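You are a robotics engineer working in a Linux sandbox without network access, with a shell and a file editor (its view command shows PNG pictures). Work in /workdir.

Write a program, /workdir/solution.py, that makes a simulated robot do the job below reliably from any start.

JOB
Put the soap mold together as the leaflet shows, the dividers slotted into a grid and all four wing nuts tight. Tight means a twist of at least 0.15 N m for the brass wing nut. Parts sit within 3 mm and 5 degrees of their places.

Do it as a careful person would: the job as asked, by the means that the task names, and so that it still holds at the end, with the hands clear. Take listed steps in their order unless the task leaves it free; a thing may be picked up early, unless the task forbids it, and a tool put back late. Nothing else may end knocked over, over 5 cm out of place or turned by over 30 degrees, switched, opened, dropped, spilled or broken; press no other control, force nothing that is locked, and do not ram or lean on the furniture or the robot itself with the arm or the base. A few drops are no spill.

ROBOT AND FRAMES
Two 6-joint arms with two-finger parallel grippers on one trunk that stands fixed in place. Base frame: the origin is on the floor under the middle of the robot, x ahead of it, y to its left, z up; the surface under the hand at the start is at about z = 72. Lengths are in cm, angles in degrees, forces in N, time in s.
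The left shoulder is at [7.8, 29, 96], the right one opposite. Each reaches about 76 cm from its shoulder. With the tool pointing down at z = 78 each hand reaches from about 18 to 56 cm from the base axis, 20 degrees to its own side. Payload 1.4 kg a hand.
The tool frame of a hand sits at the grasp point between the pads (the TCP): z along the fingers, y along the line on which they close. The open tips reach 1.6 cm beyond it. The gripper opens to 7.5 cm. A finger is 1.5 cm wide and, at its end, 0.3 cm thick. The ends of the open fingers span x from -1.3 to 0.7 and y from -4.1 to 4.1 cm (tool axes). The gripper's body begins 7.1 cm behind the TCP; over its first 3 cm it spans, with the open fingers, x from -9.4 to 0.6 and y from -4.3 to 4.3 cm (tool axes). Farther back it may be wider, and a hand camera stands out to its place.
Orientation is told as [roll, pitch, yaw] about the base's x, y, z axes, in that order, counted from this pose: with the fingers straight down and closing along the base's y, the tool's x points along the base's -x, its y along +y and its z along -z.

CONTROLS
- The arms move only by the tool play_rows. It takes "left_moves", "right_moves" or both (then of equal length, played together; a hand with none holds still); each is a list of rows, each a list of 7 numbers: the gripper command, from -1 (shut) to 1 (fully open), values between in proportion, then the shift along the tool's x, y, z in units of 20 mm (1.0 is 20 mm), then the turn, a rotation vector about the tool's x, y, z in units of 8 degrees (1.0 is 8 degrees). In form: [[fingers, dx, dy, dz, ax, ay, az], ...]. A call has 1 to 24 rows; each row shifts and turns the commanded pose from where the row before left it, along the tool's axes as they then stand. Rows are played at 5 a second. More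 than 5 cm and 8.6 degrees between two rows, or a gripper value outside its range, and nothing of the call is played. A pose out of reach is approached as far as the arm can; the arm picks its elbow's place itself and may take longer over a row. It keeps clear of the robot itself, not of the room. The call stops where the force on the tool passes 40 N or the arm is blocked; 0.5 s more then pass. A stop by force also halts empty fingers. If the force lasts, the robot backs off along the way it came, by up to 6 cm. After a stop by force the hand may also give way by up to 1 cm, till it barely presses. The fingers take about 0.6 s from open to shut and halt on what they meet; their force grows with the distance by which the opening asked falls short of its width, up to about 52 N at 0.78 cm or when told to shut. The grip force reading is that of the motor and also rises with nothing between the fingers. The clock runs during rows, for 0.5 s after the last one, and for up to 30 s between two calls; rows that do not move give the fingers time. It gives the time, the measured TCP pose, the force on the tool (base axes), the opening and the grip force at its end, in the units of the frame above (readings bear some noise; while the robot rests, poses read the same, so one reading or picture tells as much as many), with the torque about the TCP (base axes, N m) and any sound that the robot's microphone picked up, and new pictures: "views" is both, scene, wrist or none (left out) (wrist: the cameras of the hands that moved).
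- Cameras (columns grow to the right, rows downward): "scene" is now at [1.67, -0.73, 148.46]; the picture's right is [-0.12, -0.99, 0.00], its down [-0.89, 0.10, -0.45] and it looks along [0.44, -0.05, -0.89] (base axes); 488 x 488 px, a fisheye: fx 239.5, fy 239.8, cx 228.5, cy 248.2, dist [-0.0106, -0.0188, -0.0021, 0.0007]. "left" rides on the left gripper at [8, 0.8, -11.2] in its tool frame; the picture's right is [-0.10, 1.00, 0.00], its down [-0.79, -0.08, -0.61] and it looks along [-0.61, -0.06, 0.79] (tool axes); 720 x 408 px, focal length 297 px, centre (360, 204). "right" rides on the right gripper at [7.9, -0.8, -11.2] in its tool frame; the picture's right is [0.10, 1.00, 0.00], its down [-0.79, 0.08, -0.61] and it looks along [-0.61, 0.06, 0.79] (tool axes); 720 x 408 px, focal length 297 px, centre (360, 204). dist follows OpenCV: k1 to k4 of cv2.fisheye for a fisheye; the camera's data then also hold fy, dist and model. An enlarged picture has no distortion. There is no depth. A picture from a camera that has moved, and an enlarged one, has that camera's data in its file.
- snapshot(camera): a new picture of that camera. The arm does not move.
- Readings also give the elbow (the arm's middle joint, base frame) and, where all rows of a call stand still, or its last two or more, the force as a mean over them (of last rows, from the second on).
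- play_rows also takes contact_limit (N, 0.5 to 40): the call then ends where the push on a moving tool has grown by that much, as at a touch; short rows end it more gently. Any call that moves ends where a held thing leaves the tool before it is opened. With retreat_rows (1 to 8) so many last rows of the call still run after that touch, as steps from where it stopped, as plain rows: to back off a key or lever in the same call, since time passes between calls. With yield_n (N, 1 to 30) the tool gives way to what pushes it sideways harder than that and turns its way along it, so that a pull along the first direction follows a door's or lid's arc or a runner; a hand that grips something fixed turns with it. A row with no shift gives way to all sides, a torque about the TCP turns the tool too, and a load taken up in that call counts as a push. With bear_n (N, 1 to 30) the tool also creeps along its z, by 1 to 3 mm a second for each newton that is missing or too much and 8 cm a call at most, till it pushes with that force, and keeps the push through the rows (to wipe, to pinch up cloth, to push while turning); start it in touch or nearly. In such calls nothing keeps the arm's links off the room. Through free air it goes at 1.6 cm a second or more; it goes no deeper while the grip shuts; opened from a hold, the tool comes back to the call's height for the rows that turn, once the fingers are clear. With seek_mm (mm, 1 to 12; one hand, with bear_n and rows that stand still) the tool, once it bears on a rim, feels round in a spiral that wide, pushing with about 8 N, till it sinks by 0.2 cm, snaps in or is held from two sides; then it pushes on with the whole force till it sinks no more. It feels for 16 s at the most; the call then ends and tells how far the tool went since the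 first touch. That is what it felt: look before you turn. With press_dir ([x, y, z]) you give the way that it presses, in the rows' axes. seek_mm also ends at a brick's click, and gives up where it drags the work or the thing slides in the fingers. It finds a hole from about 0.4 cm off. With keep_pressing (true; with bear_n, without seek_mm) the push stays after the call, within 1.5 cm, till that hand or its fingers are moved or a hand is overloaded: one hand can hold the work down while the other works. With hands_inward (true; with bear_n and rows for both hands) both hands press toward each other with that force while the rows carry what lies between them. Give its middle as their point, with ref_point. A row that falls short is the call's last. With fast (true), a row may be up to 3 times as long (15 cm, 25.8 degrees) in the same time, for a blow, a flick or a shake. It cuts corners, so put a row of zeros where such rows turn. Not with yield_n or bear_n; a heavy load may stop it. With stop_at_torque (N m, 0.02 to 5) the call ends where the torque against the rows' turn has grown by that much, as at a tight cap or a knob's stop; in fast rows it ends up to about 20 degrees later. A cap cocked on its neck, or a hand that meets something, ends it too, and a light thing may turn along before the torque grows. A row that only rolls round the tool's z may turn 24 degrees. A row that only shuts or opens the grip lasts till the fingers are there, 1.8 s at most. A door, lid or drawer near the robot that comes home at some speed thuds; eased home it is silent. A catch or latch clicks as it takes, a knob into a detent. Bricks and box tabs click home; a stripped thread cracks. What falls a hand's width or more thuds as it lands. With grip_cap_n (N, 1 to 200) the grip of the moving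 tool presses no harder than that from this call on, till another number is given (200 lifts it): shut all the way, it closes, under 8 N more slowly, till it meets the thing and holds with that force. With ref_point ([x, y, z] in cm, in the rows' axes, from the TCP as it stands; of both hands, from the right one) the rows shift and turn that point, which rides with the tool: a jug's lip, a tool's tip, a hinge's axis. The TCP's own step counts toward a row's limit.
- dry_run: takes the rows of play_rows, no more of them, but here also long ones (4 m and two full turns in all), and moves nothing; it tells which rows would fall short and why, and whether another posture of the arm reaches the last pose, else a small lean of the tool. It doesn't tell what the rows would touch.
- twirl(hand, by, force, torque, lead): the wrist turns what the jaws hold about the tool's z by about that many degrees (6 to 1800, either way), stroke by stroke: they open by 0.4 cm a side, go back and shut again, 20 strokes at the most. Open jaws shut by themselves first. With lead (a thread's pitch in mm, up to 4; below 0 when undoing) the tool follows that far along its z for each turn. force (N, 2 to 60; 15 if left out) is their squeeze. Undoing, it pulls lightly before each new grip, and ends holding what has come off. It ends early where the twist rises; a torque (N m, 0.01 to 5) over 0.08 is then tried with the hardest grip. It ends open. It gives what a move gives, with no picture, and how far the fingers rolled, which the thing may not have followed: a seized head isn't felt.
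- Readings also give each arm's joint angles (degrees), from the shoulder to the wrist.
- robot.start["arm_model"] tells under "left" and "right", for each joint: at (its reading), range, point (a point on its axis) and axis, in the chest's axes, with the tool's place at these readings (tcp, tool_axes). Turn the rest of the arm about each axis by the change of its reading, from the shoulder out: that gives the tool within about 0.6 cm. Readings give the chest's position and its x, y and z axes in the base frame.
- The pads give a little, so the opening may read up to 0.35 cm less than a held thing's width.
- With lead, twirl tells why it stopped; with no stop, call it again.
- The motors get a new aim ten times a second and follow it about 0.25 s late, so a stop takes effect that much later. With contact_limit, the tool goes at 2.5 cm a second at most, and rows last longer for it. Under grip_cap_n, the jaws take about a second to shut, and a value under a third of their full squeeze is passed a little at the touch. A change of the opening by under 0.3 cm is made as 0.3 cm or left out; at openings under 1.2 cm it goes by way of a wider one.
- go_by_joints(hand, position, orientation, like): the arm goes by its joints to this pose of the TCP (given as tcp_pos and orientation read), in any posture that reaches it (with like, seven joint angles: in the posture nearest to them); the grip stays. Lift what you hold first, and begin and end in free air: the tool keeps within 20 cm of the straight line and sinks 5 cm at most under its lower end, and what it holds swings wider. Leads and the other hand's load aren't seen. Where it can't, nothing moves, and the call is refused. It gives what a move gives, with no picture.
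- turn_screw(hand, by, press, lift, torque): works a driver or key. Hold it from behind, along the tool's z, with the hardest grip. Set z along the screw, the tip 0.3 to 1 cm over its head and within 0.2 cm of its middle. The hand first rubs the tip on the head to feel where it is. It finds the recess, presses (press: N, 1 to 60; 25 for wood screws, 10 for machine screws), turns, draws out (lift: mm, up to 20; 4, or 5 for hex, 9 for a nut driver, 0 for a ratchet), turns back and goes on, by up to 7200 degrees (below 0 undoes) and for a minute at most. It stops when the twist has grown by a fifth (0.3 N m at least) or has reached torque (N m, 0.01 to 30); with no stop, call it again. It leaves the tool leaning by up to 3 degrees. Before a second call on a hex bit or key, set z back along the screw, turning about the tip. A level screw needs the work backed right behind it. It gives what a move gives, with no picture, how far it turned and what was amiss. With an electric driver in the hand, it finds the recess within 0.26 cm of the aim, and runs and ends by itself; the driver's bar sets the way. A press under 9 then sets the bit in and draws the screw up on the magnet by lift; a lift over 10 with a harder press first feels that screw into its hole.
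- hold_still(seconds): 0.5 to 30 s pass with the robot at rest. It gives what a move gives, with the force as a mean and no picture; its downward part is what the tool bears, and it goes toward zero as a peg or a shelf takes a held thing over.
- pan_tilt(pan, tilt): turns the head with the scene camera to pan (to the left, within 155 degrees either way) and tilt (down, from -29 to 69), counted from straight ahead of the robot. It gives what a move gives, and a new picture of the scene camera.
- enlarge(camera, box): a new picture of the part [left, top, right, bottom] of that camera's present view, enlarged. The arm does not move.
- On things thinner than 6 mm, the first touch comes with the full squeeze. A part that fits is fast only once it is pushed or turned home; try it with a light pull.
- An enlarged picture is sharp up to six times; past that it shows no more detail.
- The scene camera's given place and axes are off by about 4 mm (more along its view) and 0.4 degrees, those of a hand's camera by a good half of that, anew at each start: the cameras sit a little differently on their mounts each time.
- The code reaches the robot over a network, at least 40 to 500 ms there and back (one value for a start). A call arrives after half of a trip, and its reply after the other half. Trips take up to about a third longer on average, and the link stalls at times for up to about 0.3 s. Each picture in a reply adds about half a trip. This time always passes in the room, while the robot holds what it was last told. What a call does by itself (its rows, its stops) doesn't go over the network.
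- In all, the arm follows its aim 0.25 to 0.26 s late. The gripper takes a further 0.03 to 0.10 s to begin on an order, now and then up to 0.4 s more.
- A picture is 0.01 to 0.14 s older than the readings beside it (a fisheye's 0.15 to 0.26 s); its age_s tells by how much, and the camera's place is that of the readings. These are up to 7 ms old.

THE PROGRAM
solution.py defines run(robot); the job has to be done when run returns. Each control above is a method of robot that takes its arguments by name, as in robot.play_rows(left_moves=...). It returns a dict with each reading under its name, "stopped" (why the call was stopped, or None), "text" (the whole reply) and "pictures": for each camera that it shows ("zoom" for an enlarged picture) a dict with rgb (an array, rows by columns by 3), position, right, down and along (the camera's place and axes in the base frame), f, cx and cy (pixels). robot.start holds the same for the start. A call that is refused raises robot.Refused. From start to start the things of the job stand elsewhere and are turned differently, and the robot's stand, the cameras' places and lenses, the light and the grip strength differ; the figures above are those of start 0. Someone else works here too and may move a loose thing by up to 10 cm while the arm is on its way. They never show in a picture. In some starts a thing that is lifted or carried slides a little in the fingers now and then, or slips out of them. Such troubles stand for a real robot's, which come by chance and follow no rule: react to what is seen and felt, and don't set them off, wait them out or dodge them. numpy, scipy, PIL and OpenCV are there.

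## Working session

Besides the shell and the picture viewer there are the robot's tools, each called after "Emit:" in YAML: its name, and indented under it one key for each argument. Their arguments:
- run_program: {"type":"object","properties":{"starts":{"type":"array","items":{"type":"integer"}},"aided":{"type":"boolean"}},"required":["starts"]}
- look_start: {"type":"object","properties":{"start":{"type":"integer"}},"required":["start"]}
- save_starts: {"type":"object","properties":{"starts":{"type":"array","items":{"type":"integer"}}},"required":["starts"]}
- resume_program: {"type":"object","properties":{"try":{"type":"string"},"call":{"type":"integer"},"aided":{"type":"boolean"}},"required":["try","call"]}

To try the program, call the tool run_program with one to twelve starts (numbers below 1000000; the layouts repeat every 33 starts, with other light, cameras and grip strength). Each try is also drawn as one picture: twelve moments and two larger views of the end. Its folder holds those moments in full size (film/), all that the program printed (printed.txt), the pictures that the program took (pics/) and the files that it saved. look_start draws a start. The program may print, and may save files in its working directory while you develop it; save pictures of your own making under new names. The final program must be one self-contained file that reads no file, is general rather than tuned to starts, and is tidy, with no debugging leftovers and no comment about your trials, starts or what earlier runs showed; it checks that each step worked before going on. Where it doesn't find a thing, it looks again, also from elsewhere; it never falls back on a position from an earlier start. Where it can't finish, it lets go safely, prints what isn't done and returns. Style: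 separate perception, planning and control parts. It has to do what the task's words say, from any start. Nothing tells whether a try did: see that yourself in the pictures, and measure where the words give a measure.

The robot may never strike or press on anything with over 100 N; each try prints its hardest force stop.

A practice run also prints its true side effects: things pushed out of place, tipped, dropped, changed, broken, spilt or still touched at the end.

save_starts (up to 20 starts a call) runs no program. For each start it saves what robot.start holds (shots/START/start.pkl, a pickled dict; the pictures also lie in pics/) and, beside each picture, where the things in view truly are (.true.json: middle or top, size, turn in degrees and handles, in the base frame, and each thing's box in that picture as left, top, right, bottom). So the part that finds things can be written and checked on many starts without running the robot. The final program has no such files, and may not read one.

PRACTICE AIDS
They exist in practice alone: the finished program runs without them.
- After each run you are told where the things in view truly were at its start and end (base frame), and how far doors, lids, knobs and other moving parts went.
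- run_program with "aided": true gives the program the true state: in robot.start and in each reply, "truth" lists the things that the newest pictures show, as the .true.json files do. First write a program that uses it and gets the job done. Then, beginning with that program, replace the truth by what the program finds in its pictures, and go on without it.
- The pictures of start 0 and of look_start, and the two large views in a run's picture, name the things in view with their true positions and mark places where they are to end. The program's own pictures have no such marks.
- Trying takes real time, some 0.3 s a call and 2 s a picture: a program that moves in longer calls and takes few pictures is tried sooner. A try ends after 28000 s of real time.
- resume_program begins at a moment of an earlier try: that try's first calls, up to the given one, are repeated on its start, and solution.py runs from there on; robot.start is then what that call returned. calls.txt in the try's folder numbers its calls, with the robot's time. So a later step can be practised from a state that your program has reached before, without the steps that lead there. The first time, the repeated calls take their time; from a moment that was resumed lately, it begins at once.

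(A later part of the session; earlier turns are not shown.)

```bash
cd /workdir/dev; wc -l src/*; cat src/i_job.py
```

```text
   118 src/a_geometry.py
   211 src/b_models.py
   347 src/c_vision.py
   350 src/c_vision2.py
   154 src/d_arm.py
   712 src/e_plan.py
   275 src/f_control.py
    67 src/g_calib.py
   567 src/h_skills.py
   264 src/i_job.py
  3065 total
# ======================================================================================
# The job
# ======================================================================================

ORDER = ("long wall", "short wall", "white divider", "green divider", "bar", "nut")     # as the leaflet shows


class Job:
    """Puts the mold together step by step; a step that goes wrong is looked into and tried again."""

    def __init__(self, robot):
        self.rig = Rig(robot)
        self.arms = self.rig.arms
        self.bench = self.hands = None
        self.pick = None                  # the last pick that was begun
        self.false_leads = []             # things as they were believed to be, but were not found by the hand

    def run(self):
        self.get_bearings()
        self.bring_base_near()
        for kind in ORDER:
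            self.persist(lambda: self.fit_next(kind), 10 + 6 * len(seats_of(kind)))
        self.bench.tight = self.bench.tight[-1:]
        self.persist(self.tighten_next, 10)
        for arm in self.arms:
            self.hands.park(arm)

    def persist(self, step, tries):
        """Repeats a step till it tells that it has nothing left to do."""
        last = Trouble("a step makes no headway")
        for _ in range(tries):
            try:
                if not step():
                    return
            except (Trouble, self.rig.robot.Refused) as trouble:
                last = trouble
                report("TROUBLE", trouble)
                self.recover(trouble)
        raise Trouble(str(last))

    # ---- finding things ----

    def get_bearings(self):
        """Finds the kit, learns the arms' errors from it, and checks each find with the hand cameras."""
        rig = self.rig
        rig.follow({arm: spaced(arm.side, [arm.joints, posture(PARKED, arm.side)], 3.5) for arm in self.arms})
        things = []
        for pan in (0, 12, -12):
            rig.aim_head(pan)
            views = rig.overview()
            things = survey(views)
            if sum(lacking(things).values()) < 4 and "base" not in lacking(things):
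                break
        hand_views = calibrate(rig, things, views)
        rated = qualities(hand_views, things)
        report("survey", dict(lacking(things)), [(b.kind[:7], round(q, 2)) for b, q in rated.items() if q < 0.4])
        things = [body for group in rigid_groups(things) for body in group
                  if min(rated.get(member, 1) for member in group) > LEAST_QUALITY]
        if rig.pan:
            rig.aim_head(0)
        for outlook in [[view] for view in hand_views] + [views]:
            if lacking(things):
                found = survey(outlook, things)
                if found: report("found", [(b.kind, b.position) for b in found])   # DEV
                things += self.borne_out(found, things, hand_views + views)
        if "base" in lacking(things):
            raise Trouble("the mold's base is not to be seen")
        self.bench = Bench(things)
        self.hands = Hands(rig, self.bench)
        if lacking(things).keys() - {"leaflet"}:
            self.search()
        save_state(rig, self.bench, "calibrated")

    @staticmethod
    def borne_out(found, known, views):
        """Those of some new finds that views from several places bear out, fitted to them."""
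        kept = []
        for group in rigid_groups(found):
            targets = [body for body in group if body.kind not in ROUGH_KINDS] or group
            if fit(views, targets, resting_freedoms(group, 0.3, 2), known + found, gap=5.0).quality() > 0.3:
                kept += group
        return kept

    def outlooks(self):
        """Views of the table from one place after another: from the head, then from the hands."""
        for arm in self.arms:
            self.hands.park(arm)
        yield self.rig.overview()
        for place, arm in itertools.product([PARKED] + LOOKOUTS, self.arms):
            self.hands.travel(arm, arm.model.tool(posture(place, arm.side)))
            self.hands.look(arm)
            yield self.hands.views

    def bias(self, body, missed):
        """A find is likelier near where a thing went missing, and less so where the hand has found nothing."""
        away = min([length(body.position - other.position) for other in missed if other.kind == body.kind], default=0)
        doubts = sum(lead.kind == body.kind and length(lead.position - body.position) < 1.5 for lead in self.false_leads)
        return -0.003 * np.clip(away - 12, 0, 25) - 0.03 * doubts

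    def search(self, suspect=None):
        """Checks all things against new pictures, and looks for those that are not where they were."""
        bench, missed, moved = self.bench, [], []
        held = [arm.load for arm in self.arms if arm.load]
        for number, views in enumerate(self.outlooks()):
            if number == 0:
                rated = qualities(views, bench.things)
                for group in bench.groups():
                    worth = np.mean([rated[body] for body in group if body in rated] or [1])
                    single = len(group) == 1 and group[0].kind in KIT.keys() & HANDLING.keys()
                    if group[0] not in held and (worth < 0.2 or suspect in group and (single or worth < 0.35)):
                        (missed if single else moved).append(group)
                missed = [group[0] for group in missed]
                bench.things[:] = [body for body in bench.things if body not in missed]
                report("lost", [(b.kind, round(rated.get(b, -1), 2)) for b in missed], [g[0].kind for g in moved])
            moved = [group for group in moved if not find_moved(views, group, bench.things)]
            table = TableMap(views)
            for kind, count in lacking(bench.things).items():
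                if kind.endswith("rack"):
                    bench.things += find_rack(table, kind, bench.things)
                elif kind in HANDLING:
                    for body in find_parts(table, kind, bench.things, count, lambda find: self.bias(find, missed)):
                        body.setbacks = [s for old in missed for s in old.setbacks if overlap(old, body) > 0]
                        bench.things.append(body)
                        report("found", number, body.kind, body.position, body.pose[2, 2].round(1))
            if not moved and not lacking(bench.things).keys() - {"leaflet"}:
                return
        raise Trouble("not found: " + ", ".join([group[0].kind for group in moved] + list(lacking(bench.things))))

    def recover(self, trouble):
        """Gets the hands clear after a step has gone wrong, and looks anew where things may have moved."""
        hands, pick = self.hands, self.pick
        if pick:
            pick.body.setbacks.append((pick.arm, pick.grasp))
        try:
            for arm in self.arms:
                self.get_clear(arm)
                if arm.load and not arm.load.kind.endswith("divider") and len(arm.load.setbacks) % 2 == 0:
                    hands.put_back(arm)
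        except Trouble as further:
            report("FURTHER", further)
            trouble = further if isinstance(further, Astray) else trouble
        if isinstance(trouble, Astray):
            self.false_leads.append(Body(trouble.body.kind, trouble.body.pose))
            self.search(trouble.body)

    def get_clear(self, arm):
        """Raises a hand from what it is at; a nut that is on its stud is left there."""
        if arm.load in self.bench.fitted:
            self.hands.release_nut(arm, 0.3)
        elif not arm.load and arm.opening < arm.width + 0.1 < 3.0:
            self.hands.let_go(arm, arm.width + 1.2)
        if arm.tool[2, 3] < 86:
            self.hands.back_off(arm)

    # ---- moving parts ----

    def route(self, body, base_pose, later=None, keep_free=()):
        """The route to any free seat; nuts go to the far studs first, which only one arm reaches."""
        seats = self.bench.free_seats(body.kind, base_pose)
        if body.kind == "nut":
            seats = [seat for seat in seats if seat[0][0, 3] > base_pose[0, 3]] or seats
        return Route(self.arms, body, sum(seats, []), self.bench.terrain(body), later, keep_free)

    def move(self, routes, clearing=False):
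        """Takes the part with the cheapest route one move further: into the mold, or to a better place."""
        hands = self.hands
        arm = next((arm for arm in self.arms if arm.load), None)
        if arm:
            route = next(route for route in routes if route.body is arm.load)
        else:
            (cost, self.pick), route = min(((route.pick(clearing), route) for route in routes), key=lambda o: o[0][0])
            report("plan", route.kind, round(cost, 2), route.body.position)
            if self.pick is None:
                raise Trouble(f"no way to take the {route.kind}")
            arm = self.pick.arm
            if not hands.take(self.pick):
                return
        pose, final = route.place(arm, inverse(arm.hold), clearing)
        if not final and not (self.pick.skewed and route.kind == "nut"):
            match = hands.look(arm, close=arm.load.position if route.kind == "nut" else None)
            report("  held", round(match.quality(arm.load), 2), tw(self.pick.grasp, inverse(arm.hold)), short(true_of(arm.load)))
            pose, final = route.place(arm, inverse(arm.hold), clearing)
        if not final:
            hands.set_down(arm, pose, inverse(arm.hold))
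            report("  true", short(true_of(route.body)))
        elif route.kind == "nut":
            hands.start_nut(arm, pose)
        else:
            hands.fit_in(arm, pose)
        if final: report("FITTED", route.kind, short(true_of(route.body))); save_state(self.rig, self.bench, route.kind.replace(" ", "_"))   # DEV
        self.pick = None

    def bring_base_near(self):
        """Clears a way for the base and draws it to where the hands reach all of it."""
        bench = self.bench
        goal = base_goal(self.arms, bench.things, bench.base)

        def step():
            blocking = [arm.load for arm in self.arms if arm.load] or in_the_way(bench.things, bench.base, goal)
            if blocking:
                future = Body("base", goal)
                later = Terrain([future] + [b for b in bench.things if b is not bench.base and b not in blocking])
                keep_free = [grown(corridor(bench.base, goal), 2), grown(footprint(future), 4.5)]
                self.move([self.route(body, goal, later, keep_free) for body in blocking], clearing=True)
                return True
            if length(bench.base.position - goal[:3, 3]) < 3 and base_place_cost(self.arms, bench.base.pose) \
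                    < base_place_cost(self.arms, goal) + 2:
                return False
            self.hands.draw_base(goal)
            return True

        self.persist(step, 30)
        save_state(self.rig, bench, "drawn")

    def fit_next(self, kind):
        """Makes one move toward having all parts of a kind in place; tells False once they are."""
        bench = self.bench
        if not any(arm.load for arm in self.arms) and self.tighten_next():
            return True
        if not bench.free_seats(kind):
            return False
        if not bench.loose(kind):
            raise Trouble(f"a {kind} is missing")
        keep_free = [grown(footprint(bench.base), 3)]
        self.move([self.route(body, bench.base.pose, None, keep_free) for body in bench.loose(kind)])
        return True

    def tighten_next(self):
        """Tightens a nut that is on its stud and not known to be tight; tells False if there is none."""
        for nut in self.bench.fitted:
            if nut.kind == "nut" and nut not in self.bench.tight:
                arm = min(self.arms, key=lambda arm: stroke_cost(arm, nut.position)
                          + 0.5 * (length(arm.tool[:3, 3] - nut.position) > 4))
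                self.hands.tighten(arm, nut)
                self.bench.tight.append(nut)
                report("TIGHT", short(true_of(nut))); save_state(self.rig, self.bench, "tight")   # DEV
                return True
        return False

    # ---- ending early ----

    def give_up(self, trouble):
        """Puts down what is held, takes the hands away and tells what is not done."""
        for arm in self.arms if self.hands else ():
            try:
                self.get_clear(arm)
                if arm.load:
                    self.hands.put_back(arm)
                self.hands.park(arm)
            except (Trouble, self.rig.robot.Refused) as further:
                print("While letting go:", further)
        left = [f"{len(self.bench.free_seats(kind))} x {kind}" for kind in ORDER
                if self.bench.free_seats(kind)] if self.bench else ["all parts"]
        slack = 4 - len(self.bench.tight) if self.bench else 4
        print(f"Not done, because {trouble}. Still to fit: {', '.join(left) or 'nothing'}; nuts not tight: {slack}.")


def run(robot):
    job = Job(robot)
    try:
        job.run()
        print("The mold is together and all four wing nuts are tight.")
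    except (Trouble, robot.Refused) as trouble:
        job.give_up(trouble)
```

```bash
cd /workdir/dev; cat src/e_plan.py
```

```text
# ======================================================================================
# Planning: room for the gripper, grasps, ways through the air and the order of moves
# ======================================================================================

FULL_OPENING = 7.5
GRIP_POINT = np.array([-0.25, 0.0, 0.6])                    # the middle of a pad, in tool axes
PAD = np.array([(0.7, 0, 1.55), (-0.52, 0, 1.55), (-2.52, 0, -1.14), (0.7, 0, -1.14)])

Handling = collections.namedtuple("Handling", "thickness depth places lever level")

# How each part is held: its thickness, how deep the fingertips go, the places along it, the distance from its
# middle up to which it is steady enough to be fitted, and the height over its seat at which it meets the mold.
HANDLING = {
    "long wall": Handling(2.2, 2.6, (0, 2, 4, 6.5, 9), 4.5, 7.25),
    "short wall": Handling(1.4, 2.6, (0, 1.5, 3, 4.5, 6.2), 3.5, 5.0),
    "white divider": Handling(0.4, 2.0, (0, 4.2, 8.5), 5.0, 5.0),
    "green divider": Handling(0.4, 2.0, (0, 0.5, 4.7), 5.5, 4.4),
    "bar": Handling(2.0, 0.92, (0, 2, 4, 6.5, 8.5), 4.5, 2.25),
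    "nut": Handling(HUB, 0.0, (0,), 1.0, 1.05),
}
PINCH = 0.45                   # how deep the fingertips go on the hub of a nut that lies
NUT_TOPPLE = 33 * DEG          # a nut that is set down leaning this much falls onto its foot
SPINS = np.array([flat(0, 0, 0, yaw) for yaw in np.arange(0, 360, 4) * DEG])


def seats_of(kind):
    """For each seat of a kind of part, the poses in the base's axes that fill it."""
    floor = PLATE[2]
    either = lambda x, y, z, yaw: [flat(x, y, z, yaw), flat(x, y, z, yaw + np.pi)]
    if kind == "long wall":
        return [[flat(s * (STUD_X - HOLE_SIDE), 0, floor + WALL_HEIGHT / 2, -s * np.pi / 2)] for s in both(1)]
    if kind == "short wall":
        return [[flat(0, s * STUD_Y, floor + WALL_HEIGHT / 2, (1 - s) * np.pi / 2)] for s in both(1)]
    if kind == "white divider":
        return [either(x, 0, floor + DIVIDER_HEIGHT / 2, np.pi / 2) for x in WHITE_PLACES]
    if kind == "green divider":
        return [either(0, y, floor + DIVIDER_HEIGHT / 2, 0) for y in GREEN_PLACES]
    if kind == "bar":
        return [either(0, y, floor + WALL_HEIGHT + BAR_HEIGHT / 2, 0) for y in both(STUD_Y)]
    return [list(moved(SPINS[::3], (x, y, NUT_SEAT))) for x, y in itertools.product(both(STUD_X), both(STUD_Y))]


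# ---- room ----

def hand_points():
    """Points on gripper, camera and wrist: place, side of the finger, room wanted from things and from the table."""
    rows = []
    heights, backs, thicks = np.array(FINGER_SECTIONS)[::-1].T
    for z, side in itertools.product(np.linspace(1.55, -6.3, 10), both(1)):
        back, thick, up = np.interp(z, heights, backs), np.interp(z, heights, thicks), 1.55 - z
        rows += [(x, side * y, z, side, 0.15 + 0.06 * up, 0.07 * up - 0.1)
                 for x in np.linspace(back, 0.7, int((0.7 - back) / 1.2) + 2) for y in (0, thick)]
    rows += [(x, y, -7.1, 0, 0.7, 0.6) for x in np.linspace(-9.4, 0.7, 8) for y in np.linspace(-4.3, 4.3, 6)]
    rows += [(x, y, -10.1, 0, 0.9, 0.6) for x in np.linspace(-9.4, 0.7, 5) for y in both(4.3)]
    rows += [(x, y, z, 0, 0.7, 0.5) for x in (6.3, 8, 9.6) for y in (-2.2, 0, 2.2) for z in (-13.5, -11.7, -9.9)]
    rows += [(x, 0, -11.5, 0, 1.5, 0.6) for x in (2, 4)]
    rows += [(-4.4 + 3.3 * np.cos(a), 3.3 * np.sin(a), z, 0, 1.7, 0.6)
             for a in np.arange(6) * np.pi / 3 for z in (-13, -17, -21, -25)]
    rows = np.array(rows)
    return rows[:, :3], rows[:, 3], rows[:, 4], rows[:, 5]


def box_points(shape, spacing):
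    """Points spread over the faces of a shape's bounds."""
    ticks = [np.linspace(a, b, int((b - a) / spacing) + 2) for a, b in zip(shape.low, shape.high)]
    points = np.array(list(itertools.product(*ticks)))
    return points[(np.isclose(points, shape.low) | np.isclose(points, shape.high)).any(1)]


def moved(poses, shift):
    poses = np.array(poses, float)
    poses[..., :3, 3] += shift
    return poses


class Terrain:
    """The heights of the things on the table, grown sideways by several margins."""

    CELL = 0.25
    ORIGIN, SIZE = np.array([5.0, -80.0]), np.array([400, 640])
    MARGINS = np.array([0.0, 0.25, 0.5, 1.0, 1.75, 3.0], np.float32)
    HAND, SIDES, WANTED, OVER_TABLE = hand_points()
    WRIST_MOTOR = np.array(list(itertools.product((5.0, 9.0), (-3.0, 0, 3.0), (-3.0, 3.0))))

    def __init__(self, bodies):
        heights = np.zeros(self.SIZE, np.float32)
        for body in bodies:
            for solid in body.shape.solids:
                self._raise(heights, body.pose, solid)
        disks = [cv2.getStructuringElement(cv2.MORPH_ELLIPSE, (2 * int(m / self.CELL) + 1,) * 2)
                 for m in self.MARGINS]
        self.grown = np.stack([cv2.dilate(heights, disk) for disk in disks], -1).reshape(-1, len(disks))

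    def _raise(self, heights, pose, solid):
        corners = apply(pose, solid.corners)
        mask = np.zeros(self.SIZE, np.uint8)
        outline = np.rint((corners[:, :2] - self.ORIGIN) / self.CELL).astype(np.int32)
        cv2.fillConvexPoly(mask, cv2.convexHull(outline[:, ::-1].copy()), 1)
        low = outline.min(0).clip(0)
        cells = np.argwhere(mask[low[0]:outline[:, 0].max() + 1, low[1]:outline[:, 1].max() + 1]) + low
        planes = solid.planes @ inverse(pose)
        planes = planes[planes[:, 2] > 0.2]
        tops = -((self.ORIGIN + self.CELL * cells) @ planes[:, :2].T + planes[:, 3]) / planes[:, 2]
        tops = np.minimum(tops.min(1), corners[:, 2].max())
        heights[tuple(cells.T)] = np.maximum(heights[tuple(cells.T)], tops)

    def clearance(self, points):
        """About how far points are from the nearest thing, up to the widest margin."""
        cells = np.clip(((points[..., :2] - self.ORIGIN) / self.CELL + 0.5).astype(np.intp), 0, self.SIZE - 1)
        above = points[..., 2:].astype(np.float32) - self.grown[cells[..., 0] * self.SIZE[1] + cells[..., 1]]
        return np.minimum(above, self.MARGINS).max(-1)

    def room(self, arm, tools, opening):
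        """The room to spare round hand and wrist at many tool poses; negative where they would hit something."""
        local = self.HAND + np.outer(self.SIDES * opening / 2, Y)
        rooms = []
        for first in range(0, len(tools), 500):
            some = tools[first:first + 500]
            points = carried(some, local)
            free = points[..., 2] > TABLE_Z + self.OVER_TABLE
            motor = self.WRIST_MOTOR @ wrist_axes(np.nan_to_num(arm.model.joints_for(some))).transpose(0, 2, 1) \
                + carried(some, HAND_LINK[None])
            wrist = np.minimum(self.clearance(motor), motor[..., 2] - TABLE_Z).min(1) - 1.7
            rooms.append(np.minimum(np.where(free, self.clearance(points) - self.WANTED, -1.0).min(1), wrist))
        return np.concatenate(rooms) if rooms else np.zeros(0)


def shortage(have, plenty):
    """A cost that is nil where there is plenty, one where there is just enough and infinite below that."""
    return np.where(have >= 0, np.clip(1 - have / plenty, 0, 1) ** 2, np.inf)


def reach_cost(arm, tools, rises=(0,), leeway=0.0):
    """How awkward it is for an arm to hold tool poses and to go straight up from them."""
    joints = np.array([arm.model.joints_for(moved(tools, Z * rise)) for rise in rises])
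    cost = shortage(joint_margin(joints).min(0) - (2 - 5 * leeway) * DEG, 14 * DEG)
    near = np.isfinite(cost) & (tools[..., 0, 3] < 46)
    if near.any():
        cost[near] += shortage(np.min([body_margin(level[near], arm.side) for level in joints], 0) - 0.5 + leeway, 2.0)
    return cost


def stretch_cost(arm, tools):
    """An arm that is nearly straight makes its small moves less surely."""
    elbow = np.nan_to_num(arm.model.joints_for(tools)[..., 2])
    return np.clip((-elbow - 15 * DEG) / (33 * DEG), 0, 2) ** 2


def pose_cost(arm, terrain, tools, opening, rises, leeway=0.0):
    """The reach's cost together with that of too little room; a leeway gives up some of the margins."""
    cost = reach_cost(arm, tools, rises, leeway)
    possible = np.isfinite(cost)
    cost[possible] += shortage(terrain.room(arm, tools[possible], opening) + leeway, 1.0)
    return cost


# ---- grasps: tool poses in a part's axes ----

def signed(values):
    return sorted({side * value for value in values for side in both(1)})


def panel_grasps(kind, reach, tilts):
    """Grasps from above along the length of a part, with the fingertips reaching down to a height."""
    grasps = []
    for place, tilt, flip in itertools.product(signed(HANDLING[kind].places), np.array(signed(tilts)) * DEG, both(1)):
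        axes = tool_axes((np.sin(tilt), 0, -np.cos(tilt)), flip * Y)
        grasps.append(frame((place - (axes @ GRIP_POINT)[0], 0, reach - (PAD @ axes.T)[:, 2].min()), axes))
    return np.array(grasps)


def top_grasps(kind):
    return panel_grasps(kind, SHAPES[kind].high[2] - HANDLING[kind].depth, (0, 10, 20, 30, 38, 45, 52))


def all_round_grasps(kind):
    """Grasps from the top of a part, the same from its bottom, and pinches across its height from either face."""
    thickness = HANDLING[kind].thickness
    pinching = panel_grasps(kind, min(thickness - 0.4, 0.4) - thickness / 2, (0, 15, 28, 38, 46))
    return np.concatenate([top_grasps(kind), END_OVER_END @ top_grasps(kind)]
                          + [frame(rotation=turn(X * side * np.pi / 2)) @ pinching for side in both(1)])


def pad_point(axes, up, rise):
    """The middle of a pad at some rise over its lowest corner, from the TCP, for tool axes and an up direction."""
    pad = PAD @ axes.T
    over = pad @ up - (pad @ up).min() - rise
    return np.mean([a + (b - a) * u / (u - v) for a, b, u, v in zip(pad, np.roll(pad, 1, 0), over, np.roll(over, 1))
                    if u * v < 0], 0)


def nut_grasps():
    """Grasps across the hub of a nut that stands, and on the hub's ends for one that lies with its y axis up."""
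    grasps = []
    for tilt, flip in itertools.product(np.array([0, 15, -15, 30, -30]) * DEG, both(1)):
        axes = tool_axes((np.sin(tilt), 0, -np.cos(tilt)), flip * Y)
        grasps.append(frame(Z * (0.6 - 0.3 * abs(tilt)) - pad_point(axes, Z, 0.3), axes))
    for tilt, flip in itertools.product(np.array([0, 15, -15, 28, -28, 38, -38, 47, -47]) * DEG, both(1)):
        axes = tool_axes((np.sin(tilt), -np.cos(tilt), 0), flip * Z)
        depth = PINCH + 0.25 * abs(tilt)
        grasps.append(frame((0, HUB / 2 - depth / 3, HUB_HEIGHT / 2) - pad_point(axes, Y, depth * 2 / 3), axes))
    return np.array(grasps)


def pinches(grasps):
    """Whether grasps close on a part's top and bottom."""
    return np.abs(grasps[..., 2, 1]) > 0.7


def from_top(grasps):
    return grasps[..., 2, 2] < -0.5


def grip_width(kind, grasps):
    height = HUB_HEIGHT if kind == "nut" else 2 * SHAPES[kind].high[2]
    return np.where(pinches(grasps), height, HANDLING[kind].thickness)


GRASPS = {kind: nut_grasps() if kind == "nut" else top_grasps(kind) for kind in HANDLING}
HUB_GRASP = GRASPS["nut"][3]          # it leans so that the wrist stays over the nut as the hand turns


def grasp_cost(kind, grasps, fitting):
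    """How unsteady grasps are, for carrying a part or for fitting it."""
    tilt, slant = np.arccos(np.clip(-grasps[..., 2, 2], -1, 1)), np.arcsin(np.abs(grasps[..., 0, 2]))
    if kind == "nut":
        return np.where((tilt < 23 * DEG) | (not fitting), 0.6 * (slant / (45 * DEG)) ** 2, np.inf)
    lever = np.abs(carried(grasps, GRIP_POINT[None])[..., 0, 0]) / HANDLING[kind].lever
    if fitting:
        return np.where((lever < 1.1) & (tilt < 40 * DEG), 0.6 * lever ** 2 + 0.6 * (tilt / (35 * DEG)) ** 2, np.inf)
    shallow = pinches(grasps) * (kind.endswith("divider"))
    return 0.15 * lever ** 2 + (0.3 + 1.5 * shallow) * (slant / (45 * DEG)) ** 2


def resting_tools(kind, rests, grasps):
    """The tool poses for setting a part down at each rest with each grasp."""
    tools = rests[:, None] @ grasps
    if kind == "nut":
        leans = NUT_TOPPLE * pinches(grasps)
        topple = np.array([frame(Z * HUB / 2 * np.sin(lean), turn(unit(np.cross(Z, grasp[:3, 2])) * lean))
                           for lean, grasp in zip(leans, grasps)])
        standing = rests[:, 2, 2] > 0.9
        tools[standing] = rests[standing, None] @ topple @ grasps
    return tools


def jaws_round(body, tool):
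    """Where a body reaches from and to across the jaws, within what the fingers sweep on their way in."""
    if body.kind == "nut":
        points = np.vstack([solid.corners for solid in body.shape.solids])
    else:
        points = box_points(body.shape, 0.35)
    x, y, z = apply(inverse(tool) @ body.pose, points).T
    swept = (z < 1.9) & (x < 1.1) & (x > np.interp(z, *np.array(FINGER_SECTIONS)[::-1].T[:2]) - 0.4)
    if body.kind == "nut":
        swept[:] = True
    if not swept.any() or z[swept].min() < -5.5:
        return -np.inf, np.inf
    return y[swept].min(), y[swept].max()


class Pick:
    """One way to take a body. A skewed pick comes in askew, so that the jaws turn the body as they shut."""

    BACK = 3.5

    def __init__(self, arm, body, grasp, skew=np.zeros(3), opening=None):
        self.arm, self.body, self.grasp, self.skew, self.opening = arm, body, grasp, skew, opening

    @property
    def skewed(self):
        return length(self.skew) > 12 * DEG

    @property
    def tool(self):
        tool = level_pose(self.body) @ self.grasp
        tool = twisted(tool, np.r_[0, 0, 0, self.skew], apply(tool, GRIP_POINT))
        if self.skew.any():
            span = np.clip(jaws_round(self.body, tool), -9, 9)
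            tool = tool @ frame(Y * span.mean())
        return tool

    def before(self, tool):
        """The pose from which the hand comes in."""
        return shifted(tool, self.BACK * unit(Z * 0.5 - tool[:3, 2]))

    def cost(self, terrain):
        """The cost of too little room, with the opening that keeps it lowest."""
        tool = self.tool
        width = np.ptp(jaws_round(self.body, tool)) if self.skew.any() else float(grip_width(self.body.kind, self.grasp))
        way = np.array([blend(tool, self.before(tool), share) for share in (0, 0.3, 0.6, 1)])
        options = [(float(shortage(terrain.room(self.arm, way, width + 2 * play).min(), 1.0)) + (1.0 - play), width + 2 * play)
                   for play in (1.0, 0.7, 0.45) if width + 2 * play <= FULL_OPENING]
        cost, self.opening = min(options, default=(np.inf, None))
        if self.skewed and np.isfinite(cost):
            turning = [twisted(self.body.pose, np.r_[0, 0, 0, self.skew * share], apply(tool, GRIP_POINT))
                       for share in (0.3, 0.6, 1)]
            swept = carried(np.array(turning), box_points(self.body.shape, 0.8))
            cost += 4 * np.clip(0.5 - terrain.clearance(swept).min(), 0, 1)
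        return cost + float(reach_cost(self.arm, way).max())


def skews_for(body):
    """Turns by which a pick may be askew, the parts of them that roll the body, and their costs."""
< truncated lines 305-415 >
...r y in np.arange(*self.AREA[1], 3.0)])
        rests = moved(np.broadcast_to(homes, (len(spots), *homes.shape)), spots[:, None])
        points = carried(rests, box_points(self.body.shape, 3.0))
        points[..., 2] = TABLE_Z
        room = np.min([terrain.clearance(points) for terrain in (self.terrain, self.later)], 0).min(-1)
        free = (room > 1.5) & on_table(points).all(-1) & (not self.kind.endswith("divider"))
        for outline in self.keep_free:
            free &= ~within(outline, points).any(-1)
        usable = np.nonzero(free.any(1))[0]
        chosen, apart = [], np.full(len(usable), 8.0)
        worth = np.minimum(room[usable], 3).mean(1) / 3 * free[usable].mean(1) ** 0.3
        while len(chosen) < min(len(usable), 45):
            chosen.append(usable[np.argmax(apart * worth)])
            apart = np.minimum(apart, np.linalg.norm(spots[usable] - spots[chosen[-1]], axis=1))
        rests, room = rests[chosen][free[chosen]], room[chosen][free[chosen]]
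        return rests, shortage(room - 1.5, 1.5) * 0.5 + 1.5 * (rests[:, 2, 2] < 0.5)

    def _setting_down(self, arm, grasps):
        tools = resting_tools(self.kind, self.rests, grasps)
        toppling = np.outer(self.rests[:, 2, 2] > 0.9, pinches(grasps))
        cost = np.zeros(toppling.shape)
        for some, opening in ((toppling, HUB_HEIGHT + 0.3), (~toppling, self.opening)):
            cost[some] = pose_cost(arm, self.terrain, tools[some], opening, (0, 3))
        return cost + self.cramped[:, None] + self.SET_DOWN

    def _explore(self):
        """Works out what it costs to finish from each rest, and with each grasp in hand if not at once."""
        if self.rests is not None:
            return
        self.rests, self.cramped = self._free_rests()
        grasps = GRASPS[self.kind]
        finish = self.finish[:, :len(grasps)]
        self.resting, holding = np.full(len(self.rests), np.inf), np.full_like(finish, np.inf)
        if len(self.rests):
            taking = np.array([pose_cost(arm, self.later, self.rests[:, None] @ grasps, self.opening + 0.6, (0, 3))
                               for arm in self.arms])
            leaving = taking + self.cramped[:, None] + self.SET_DOWN
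            if self.kind == "nut" or self.clearing:
                leaving = np.array([self._setting_down(arm, grasps) for arm in self.arms])
            taking += grasp_cost(self.kind, grasps, False)
            for _ in range(3):
                self.resting = (taking + np.minimum(finish, holding)[:, None]).min((0, 2))
                holding = (leaving + self.resting[:, None]).min(1)
        self.holding = self._all_round(holding)
        if self.upset:
            self.meetings = Meetings(self.arms, self.kind, self.grasps)
            for _ in range(3):
                passing = [self.meetings.best(arm, self._onward())[0] for arm in self.arms]
                self.holding = np.minimum(self.holding, passing)

    def _onward(self):
        return self.holding if self.clearing else np.minimum(self.finish, self.holding)

    def _best_pick(self, onward, skews, rolls, skew_costs):
        """The cheapest pick, given the cost of going on with each arm and grasp."""
        tools = level_pose(self.body) @ self.grasps
        pivots = carried(tools, GRIP_POINT[None])[:, 0]
        turns = Rotation.from_rotvec(skews).as_matrix()[:, None]
        askew = np.tile(tools, (len(skews), 1, 1, 1))
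        askew[..., :3, :3] = turns @ tools[:, :3, :3]
        askew[..., :3, 3] = pivots + (turns @ (tools[:, :3, 3] - pivots)[..., None])[..., 0]
        base = onward[:, None] + skew_costs[:, None] + grasp_cost(self.kind, self.grasps, False)
        base[:, (askew[..., 2, 2] > -0.35) | np.outer(rolls != 0, pinches(self.grasps) & self.upset)] = np.inf
        for arm, grasp in self.body.setbacks:
            base[self.arms.index(arm), :, np.abs(self.grasps - grasp).max((1, 2)) < 0.1] += 0.5
        guess = base + np.array([reach_cost(arm, askew, (0, 2)) for arm in self.arms])
        best, least = None, np.inf
        for index in np.argsort(guess, axis=None)[:1500]:
            a, s, g = np.unravel_index(index, guess.shape)
            if not guess[a, s, g] < least:
                break
            pick = Pick(self.arms[a], self.body, self.grasps[g], skews[s])
            cost = base[a, s, g] + pick.cost(self.terrain)
            if cost < least:
                best, least = pick, cost
        return least, best

    def pick(self):
        """The cost of the whole route and its first pick."""
        straight = np.zeros((1, 3)), np.zeros(1), np.zeros(1)
        cost, pick = (np.inf, None) if self.clearing else self._best_pick(self.finish, *straight)
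        if cost > self.SET_DOWN:
            self._explore()
            cost, pick = self._best_pick(self._onward(), *straight)
        if cost > 3 * self.SET_DOWN + 2:
            onward = self._onward() if self.upset else self.holding + self.SET_DOWN * (self.kind == "nut")
            cost, pick = min((cost, pick), self._best_pick(onward, *skews_for(self.body)), key=lambda pair: pair[0])
        return cost, pick

    def move(self, arm):
        """The best move for the body in an arm's hand."""
        grasp = inverse(arm.hold)
        fitting = self._fitting(arm, grasp[None], 0.35)[:, 0] + (np.inf if self.clearing else 0)
        moves = [Move(cost, "fit", goal, None) for cost, goal in zip(fitting, self.goals)]
        if fitting.min(initial=np.inf) > self.SET_DOWN:
            self._explore()
            if self.kind == "nut" or from_top(grasp):
                costs = self._setting_down(arm, grasp[None])[:, 0] + self.resting \
                    + 0.004 * np.linalg.norm(self.rests[:, :3, 3] - self.body.position, axis=1)
                moves += [Move(cost, "rest", rest, None) for cost, rest in zip(costs, self.rests)]
            if self.meetings:
                (cost,), (pose,), (other,) = self.meetings.best(arm, self._onward(), grasp[None])
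                moves.append(Move(cost, "pass", pose, other))
        move = min(moves, key=lambda move: move.cost)
        if not np.isfinite(move.cost):
            raise Trouble(f"no place to take the {self.kind} to")
        return move


def on_table(points):
    """Which points lie well within the table's top, and not too near the robot."""
    return (points[..., 0] > 18) & (np.abs(points[..., 1] + 4) < 55)


def within(outline, points):
    """Which points lie inside a convex outline, seen from above."""
    planes = ConvexHull(outline).equations
    return (points[..., :2] @ planes[:, :2].T + planes[:, 2] < 0).all(-1)


def grown(outline, margin):
    ring = margin * np.array([(np.cos(a), np.sin(a)) for a in np.arange(8) * np.pi / 4])
    return cv2.convexHull((outline[:, None] + ring).reshape(-1, 2).astype(np.float32))[:, 0]


# ---- feeling for a seat ----

class SeatSearch:
    """Guesses at how far a seat is from where the pictures put it; each tap that misses thins them out.

    A guess is a shift in x, y and z and a swing of the part's ends. Pictures are least sure along their line of
    sight, and the height at which taps land tells about that.
    """

    def __init__(self, sight, swings):
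        draws = np.random.default_rng(0).standard_t(3, (600, 5)).clip(-7, 7)
        self.guesses = draws[:, :4] * (0.06, 0.06, 0.07, 0.04 * swings) + 0.11 * draws[:, 4:] * np.r_[sight, 0]
        self.weights, self.heights, self.drifts = np.ones(len(draws)), [], []

    def _nearness(self, places, width):
        apart = places[..., None, :] - self.guesses
        return np.exp(-0.5 * ((np.hypot(apart[..., 0], apart[..., 1]) + np.abs(apart[..., 3])) / width) ** 2)

    @property
    def height(self):
        return float(np.median(self.heights + [0.0] * (len(self.heights) < 2)))

    @property
    def drift(self):
        """By how much taps tend to land off their aim."""
        return sum(self.drifts[-5:], np.zeros(4)) / (len(self.drifts[-5:]) + 0.7) * (1, 1, 0, 1)

    def aim(self):
        belief = self.weights
        if self.heights:
            belief = belief * (0.003 + np.exp(-0.5 * ((self.guesses[:, 2] - np.median(self.heights)) / 0.1) ** 2))
        nearness = self._nearness(self.guesses, 0.13) * belief
        best = nearness[nearness.sum(1).argmax()]
        aim = best @ self.guesses / best.sum()
        return np.r_[aim[:2], self.height, aim[3]] - self.drift

    def missed(self, aim, landing):
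        self.weights = self.weights ** 0.98 * (1 - 0.65 * self._nearness(landing, 0.11))
        self.heights.append(landing[2])
        self.drifts.append(landing - aim)


# ---- the screwing stroke ----

WOUND_BACK = 95 * DEG          # the last joint's angle at the start of a stroke


def turning_cost(arm, nuts, grasps, leeway=0.0):
    """How awkward it is to give nuts at some poses a good half turn."""
    tools = np.array([nuts @ flat(0, 0, 0, angle) @ grasps for angle in np.linspace(0, -190 * DEG, 5)])
    return (reach_cost(arm, tools, (0, 3), leeway) + 0.5 * stretch_cost(arm, tools)).max(0)


def stroke_start(arm, position):
    """The pose of a nut at which the hand on its hub has its wrist wound back."""
    poses = moved(SPINS, position)
    wrists = np.nan_to_num(arm.model.joints_for(poses @ HUB_GRASP)[:, 5])
    return poses[np.abs(wrists - WOUND_BACK).argmin()]


def stroke_cost(arm, position):
    return float(turning_cost(arm, stroke_start(arm, position), HUB_GRASP))


# ---- drawing the base within reach ----

def base_place_cost(arms, pose):
    """How awkward it is to reach all seats with the base at a pose."""
    cost = sum(min(stroke_cost(arm, apply(pose, seat[0][:3, 3])) for arm in arms) for seat in seats_of("nut"))
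    for kind in HANDLING.keys() - {"nut"}:
        steady = GRASPS[kind][grasp_cost(kind, GRASPS[kind], True) < 0.3]
        for seat in seats_of(kind):
            tools = (pose @ np.array(seat))[:, None] @ steady
            costs = [np.min(reach_cost(arm, tools, (0, HANDLING[kind].level + 1))
                            + grasp_cost(kind, steady, True)) for arm in arms]
            cost += min(costs) + 0.3 * min(max(costs), 1)
    return cost


def corridor(base, goal):
    """The ground that the base sweeps on its way to a goal."""
    return cv2.convexHull(np.vstack([footprint(base), footprint(Body("base", goal))]))[:, 0]


def in_the_way(things, base, goal):
    """The things that the base would push on its way, or that would lie too near it to be taken."""
    def blocks(body):
        near = {"nut": 3.5, "bar": 2.0}.get(body.kind, 0.7)
        zones = grown(corridor(base, goal), 0.6), grown(footprint(Body("base", goal)), near)
        return any(cv2.intersectConvexConvex(zone, footprint(body))[0] > 0.05 for zone in zones)
    return [body for body in things if body is not base and blocks(body)]


def stud_grasp(arm, terrain, base, goal):
    """The cost of drawing the base to a goal by the near stud on an arm's side, and the grasp in the base's axes."""
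    options = []
    for tilt, yaw in itertools.product(np.arange(0, 46, 7.5) * DEG, np.array([0, -15, 15, -30]) * DEG * arm.side):
        axes = turn(Z * yaw) @ turn(Y * -tilt) @ TOOL_DOWN
        grasp = frame(np.array([-STUD_X, arm.side * STUD_Y, STUD_TOP - 3.0]) - axes @ GRIP_POINT, axes)
        tools = np.array([blend(base.pose, goal, share) @ grasp for share in np.linspace(0, 1, 6)])
        options.append((pose_cost(arm, terrain, tools, 2.6, (0, 3)).max() + 0.5 * (tilt + abs(yaw)), grasp))
    return min(options, key=lambda option: option[0])


def base_goal(arms, things, base):
    """Where to draw the base, so that all seats can be reached and little has to be put aside first."""
    terrain = Terrain([body for body in things if body is not base])
    options = []
    for x, y in itertools.product(np.arange(32, 43, 2.0), base.position[1] + np.arange(-9, 10, 1.5)):
        goal = flat(x, y, TABLE_Z)
        kinds = [body.kind for body in in_the_way(things, base, goal)]
        burden = sum({"nut": 0.1, "bar": 1.0, "short wall": 1.0, "long wall": 1.2}.get(kind, 20) for kind in kinds)
        options.append((burden + 0.03 * length(goal[:3, 3] - base.position), x, y))
    best, least = None, np.inf
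    for burden, x, y in sorted(options):
        goal = flat(x, y, TABLE_Z)
        if burden < least:
            burden += base_place_cost(arms, goal)
        if burden < least:
            burden += 0.5 * sum(stud_grasp(arm, terrain, base, goal)[0] for arm in arms)
        if burden < least:
            best, least = goal, burden
    if best is None:
        raise Trouble("there is no way to draw the base within reach")
    return best


# ---- ways through the air ----

def joint_line(start, end, step=2.0 * DEG):
    return np.linspace(start, end, int(np.abs(end - start).max() / step) + 2)


def way_through_air(arm, terrain, goal):
    """Legs of joint angles that lead an arm, with its load, up, across and down to other joint angles."""
    load = apply(arm.hold, box_points(arm.load.shape, 1.2)) if arm.load else np.zeros((0, 3))
    opening = max(arm.width, arm.opening)

    def room(path):
        tools = np.array([arm.model.tool(joints) for joints in path])
        points = carried(tools, load)
        under = np.minimum(terrain.clearance(points), points[..., 2] - TABLE_Z).min(1, initial=3) - 0.2
        return np.min([terrain.room(arm, tools, opening), under, tools[:, 2, 3] - TABLE_Z - 1.6,
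                       3 * body_margin(np.array(path), arm.side)], 0)

    def raised(joints, height, back):
        """The way from some joint angles up to a height, drawing in toward the shoulder as far as is needed."""
        tool = arm.model.tool(joints)
        inward = unit((SHOULDER * (1, arm.side, 1) - tool[:3, 3]) * (1, 1, 0))
        up = max(height - tool[2, 3], 0)
        for pull in back + np.array([0, 2, 4, 7, 11]):
            path = arm.model.joints_for(np.array([shifted(tool, (Z * up + inward * pull) * share)
                                                  for share in np.linspace(0, 1, int(up + abs(pull)) + 2)]))
            if joint_margin(path).min() > min(joint_margin(joints), 2 * DEG) - 1 * DEG:
                return path
        return np.array([joints, joints])

    options = []
    for height, back in ((0, 0), (81, 0), (85, 0), (88, 0), (91, 0), (95, 0), (100, 0), (88, 6), (94, 8), (102, 10),
                         (86, -5), (91, -5), (91, -10), (97, -10)):
        up, down = raised(arm.joints, height, back), raised(goal, height, back)[::-1]
        legs = up, joint_line(up[-1], down[0]), down
        first, across, last = (room(leg) for leg in legs)
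        spare = min(first.min() - min(first[0], 0.3), last.min() - min(last[-1], 0.3), across.min() - 1.0)
        if spare > -0.15:
            return legs
        options.append((spare, legs))
    spare, legs = max(options, key=lambda option: option[0])
    if spare < -1.0:
        raise Trouble(f"the {arm.hand} arm finds no free way")
    return legs
```

```bash
cd /workdir/dev; sed -n 300,420p src/e_plan.py
```

```text
        return cost + float(reach_cost(self.arm, way).max())


def skews_for(body):
    """Turns by which a pick may be askew, the parts of them that roll the body, and their costs."""
    if body.kind == "nut":
        yaws, rolls = range(0, 91, 15), (0, 15, 30) if body.pose[2, 2] < -0.3 else (0,)
    elif body.fallen:
        yaws, rolls = (0, 10, 20), (0, 15, 30)
    elif body.kind.endswith("divider"):
        yaws, rolls = (0,), (0,)
    else:
        yaws, rolls = (0, 10, 20, 30, 40, 48), (0, 10, 20, 30, 40, 48) if body.kind == "short wall" else (0, 10)
    pairs = np.array([(yaw, roll) for yaw in signed(yaws) for roll in signed(rolls)
                      if body.kind == "nut" or np.hypot(yaw, roll) < 55])
    skews = np.array([turn_of(turn(Z * yaw) @ turn(body.pose[:3, 0] * roll)) for yaw, roll in pairs * DEG])
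    return skews, pairs[:, 1], 3.0 * pairs.any(1) + ((pairs / (30, 25)) ** 2).sum(1)


class Meetings:
    """Poses in the air at which one hand can pass a part to the other, coming from either side at right angles."""

    POSES = np.array([flat(x, y, 94, yaw) @ frame(rotation=turn(X * roll)) for x, y in ((37, 0), (43, 5), (43, -5))
                      for yaw in np.add.outer((0, 180), (0, 22, -22, 45, -45)).ravel() * DEG
                      for roll in np.arange(45, 360, 90) * DEG])
    PLANES = np.array([turn(X * roll) @ (np.cos(slope), np.sin(slope), 0) for slope in np.arange(4, 180, 6) * DEG
                       for roll in np.add.outer((0, 90, 180, 270), (30, 45, 60)).ravel() * DEG])
    PLAY, BACK, COST = 2.4, 6.0, 3.0

    def __init__(self, arms, kind, grasps):
        self.arms, self.kind, self.grasps = arms, kind, grasps
        self.reach = [self._reach(arm, grasps) for arm in arms]
        self.low, self.high = self._extents(grasps)

    def _reach(self, arm, grasps):
        """For each pose and grasp, how awkward it is to hold it and to draw back from it."""
        tools = self.POSES[:, None] @ grasps
        cost = np.full(tools.shape[:2], np.inf)
        inward = (tools[..., 1, 2] * arm.side < -0.3) & (tools[..., 2, 2] < -0.3)
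        cost[inward] = np.maximum(*(reach_cost(arm, tools[inward] @ frame(-Z * back)) for back in (0, self.BACK)))
        return cost

    def _extents(self, grasps):
        """From where to where an open hand reaches, across the planes that may part it from the other."""
        extents = []
        for grasp, width in zip(grasps, grip_width(self.kind, grasps)):
            points = Terrain.HAND + np.outer(Terrain.SIDES * (width + self.PLAY) / 2, Y)
            depths = apply(grasp, points) @ self.PLANES.T
            extents.append((depths.min(0), depths.max(0)))
        return np.moveaxis(np.array(extents, np.float32), 1, 0)

    def best(self, giver, onward, grasps=None):
        """For each of a giver's grasps: the cost of passing the part on and going on from there, pose and new grasp."""
        number = self.arms.index(giver)
        giving, high = (self.reach[number], self.high) if grasps is None \
            else (self._reach(giver, grasps), self._extents(grasps)[1])
        taking = self.reach[1 - number] + onward[1 - number] + grasp_cost(self.kind, self.grasps, False)
        least, choice = np.full(len(high), np.inf), np.zeros((len(high), 2), int)
        for pose, (gives, takes) in enumerate(zip(giving, taking)):
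            old, new = np.nonzero(np.isfinite(gives))[0], np.nonzero(np.isfinite(takes))[0]
            if len(old) and len(new):
                gaps = (self.low[new] - high[old, None]).max(2)
                costs = gives[old, None] + takes[new] + shortage(gaps - 0.3, 1.5) + self.COST
                better = costs.min(1) < least[old]
                least[old[better]] = costs.min(1)[better]
                choice[old[better]] = np.column_stack([np.full(len(old), pose), new[costs.argmin(1)]])[better]
        return least, self.POSES[choice[:, 0]], self.grasps[choice[:, 1]]


# Where a held part is to go: into its seat, onto the table, or to the other hand, which takes it with a grasp.
Move = collections.namedtuple("Move", "cost purpose pose grasp")


class Route:
    """The cheapest moves that bring a body to one of its goals.

    If need be it is set down and taken anew; a part that has fallen over is passed from hand to hand.
    """

    SET_DOWN = 1.5
    SPARE = 1.4          # how much wider than the part the fingers are when they let go
    AREA = ((24, 60), (-46, 46))

    def __init__(self, arms, body, goals, terrain, later=None, keep_free=()):
        """A body that is only to be put aside comes with later: the terrain as it will be when it is taken again."""
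        self.arms, self.body, self.kind, self.goals = arms, body, body.kind, np.array(goals)
        self.terrain, self.later, self.keep_free, self.clearing = terrain, later or terrain, keep_free, bool(later)
        held = [inverse(arm.hold) for arm in arms if arm.load is body]
        self.upset = self.kind != "nut" and (not from_top(held[0]) if held else body.fallen)
        self.grasps = all_round_grasps(self.kind) if self.upset else GRASPS[self.kind]
        self.opening = HANDLING[self.kind].thickness + self.SPARE
        self.finish = self._all_round([self._fitting(arm, GRASPS[self.kind]).min(0, initial=np.inf) for arm in arms])
        self.rests = self.meetings = None

    def _all_round(self, costs):
        """Costs for each arm and each of the route's grasps, from those for the grasps that hold the part upright."""
        costs = np.tile(costs, 1 + (self.upset and self.kind in REVERSIBLE))
        return np.pad(costs, ((0, 0), (0, len(self.grasps) - costs.shape[1])), constant_values=np.inf)

    def _fitting(self, arm, grasps, leeway=0.0):
        """For each goal and grasp, the cost of fitting the part."""
        cost = np.tile(grasp_cost(self.kind, grasps, True), (len(self.goals), 1))
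        if self.kind == "nut":
            cost += turning_cost(arm, self.goals[:, None], grasps, leeway)
        steady = np.isfinite(cost)
        tools = (self.goals[:, None] @ grasps)[steady]
        level = HANDLING[self.kind].level
        cost[steady] += pose_cost(arm, self.later, tools, self.opening - 0.4, (0, level + 1), leeway) \
            + stretch_cost(arm, moved(tools, Z * level))
        return cost

    def _free_rests(self):
        """Poses on the table at which the body has room all round; a divider does not stand by itself."""
        ways = [np.eye(3), NUT_LYING] if self.kind == "nut" else [np.eye(3)]
        homes = np.array([rest_pose(self.kind, turn(Z * yaw * DEG) @ way) for way in ways for yaw in range(0, 360, 20)])
        spots = np.array([(x, y, 0) for x in np.arange(*self.AREA[0], 3.0) for y in np.arange(*self.AREA[1], 3.0)])
        rests = moved(np.broadcast_to(homes, (len(spots), *homes.shape)), spots[:, None])
        points = carried(rests, box_points(self.body.shape, 3.0))
        points[..., 2] = TABLE_Z
        room = np.min([terrain.clearance(points) for terrain in (self.terrain, self.later)], 0).min(-1)
        free = (room > 1.5) & on_table(points).all(-1) & (not self.kind.endswith("divider"))
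```

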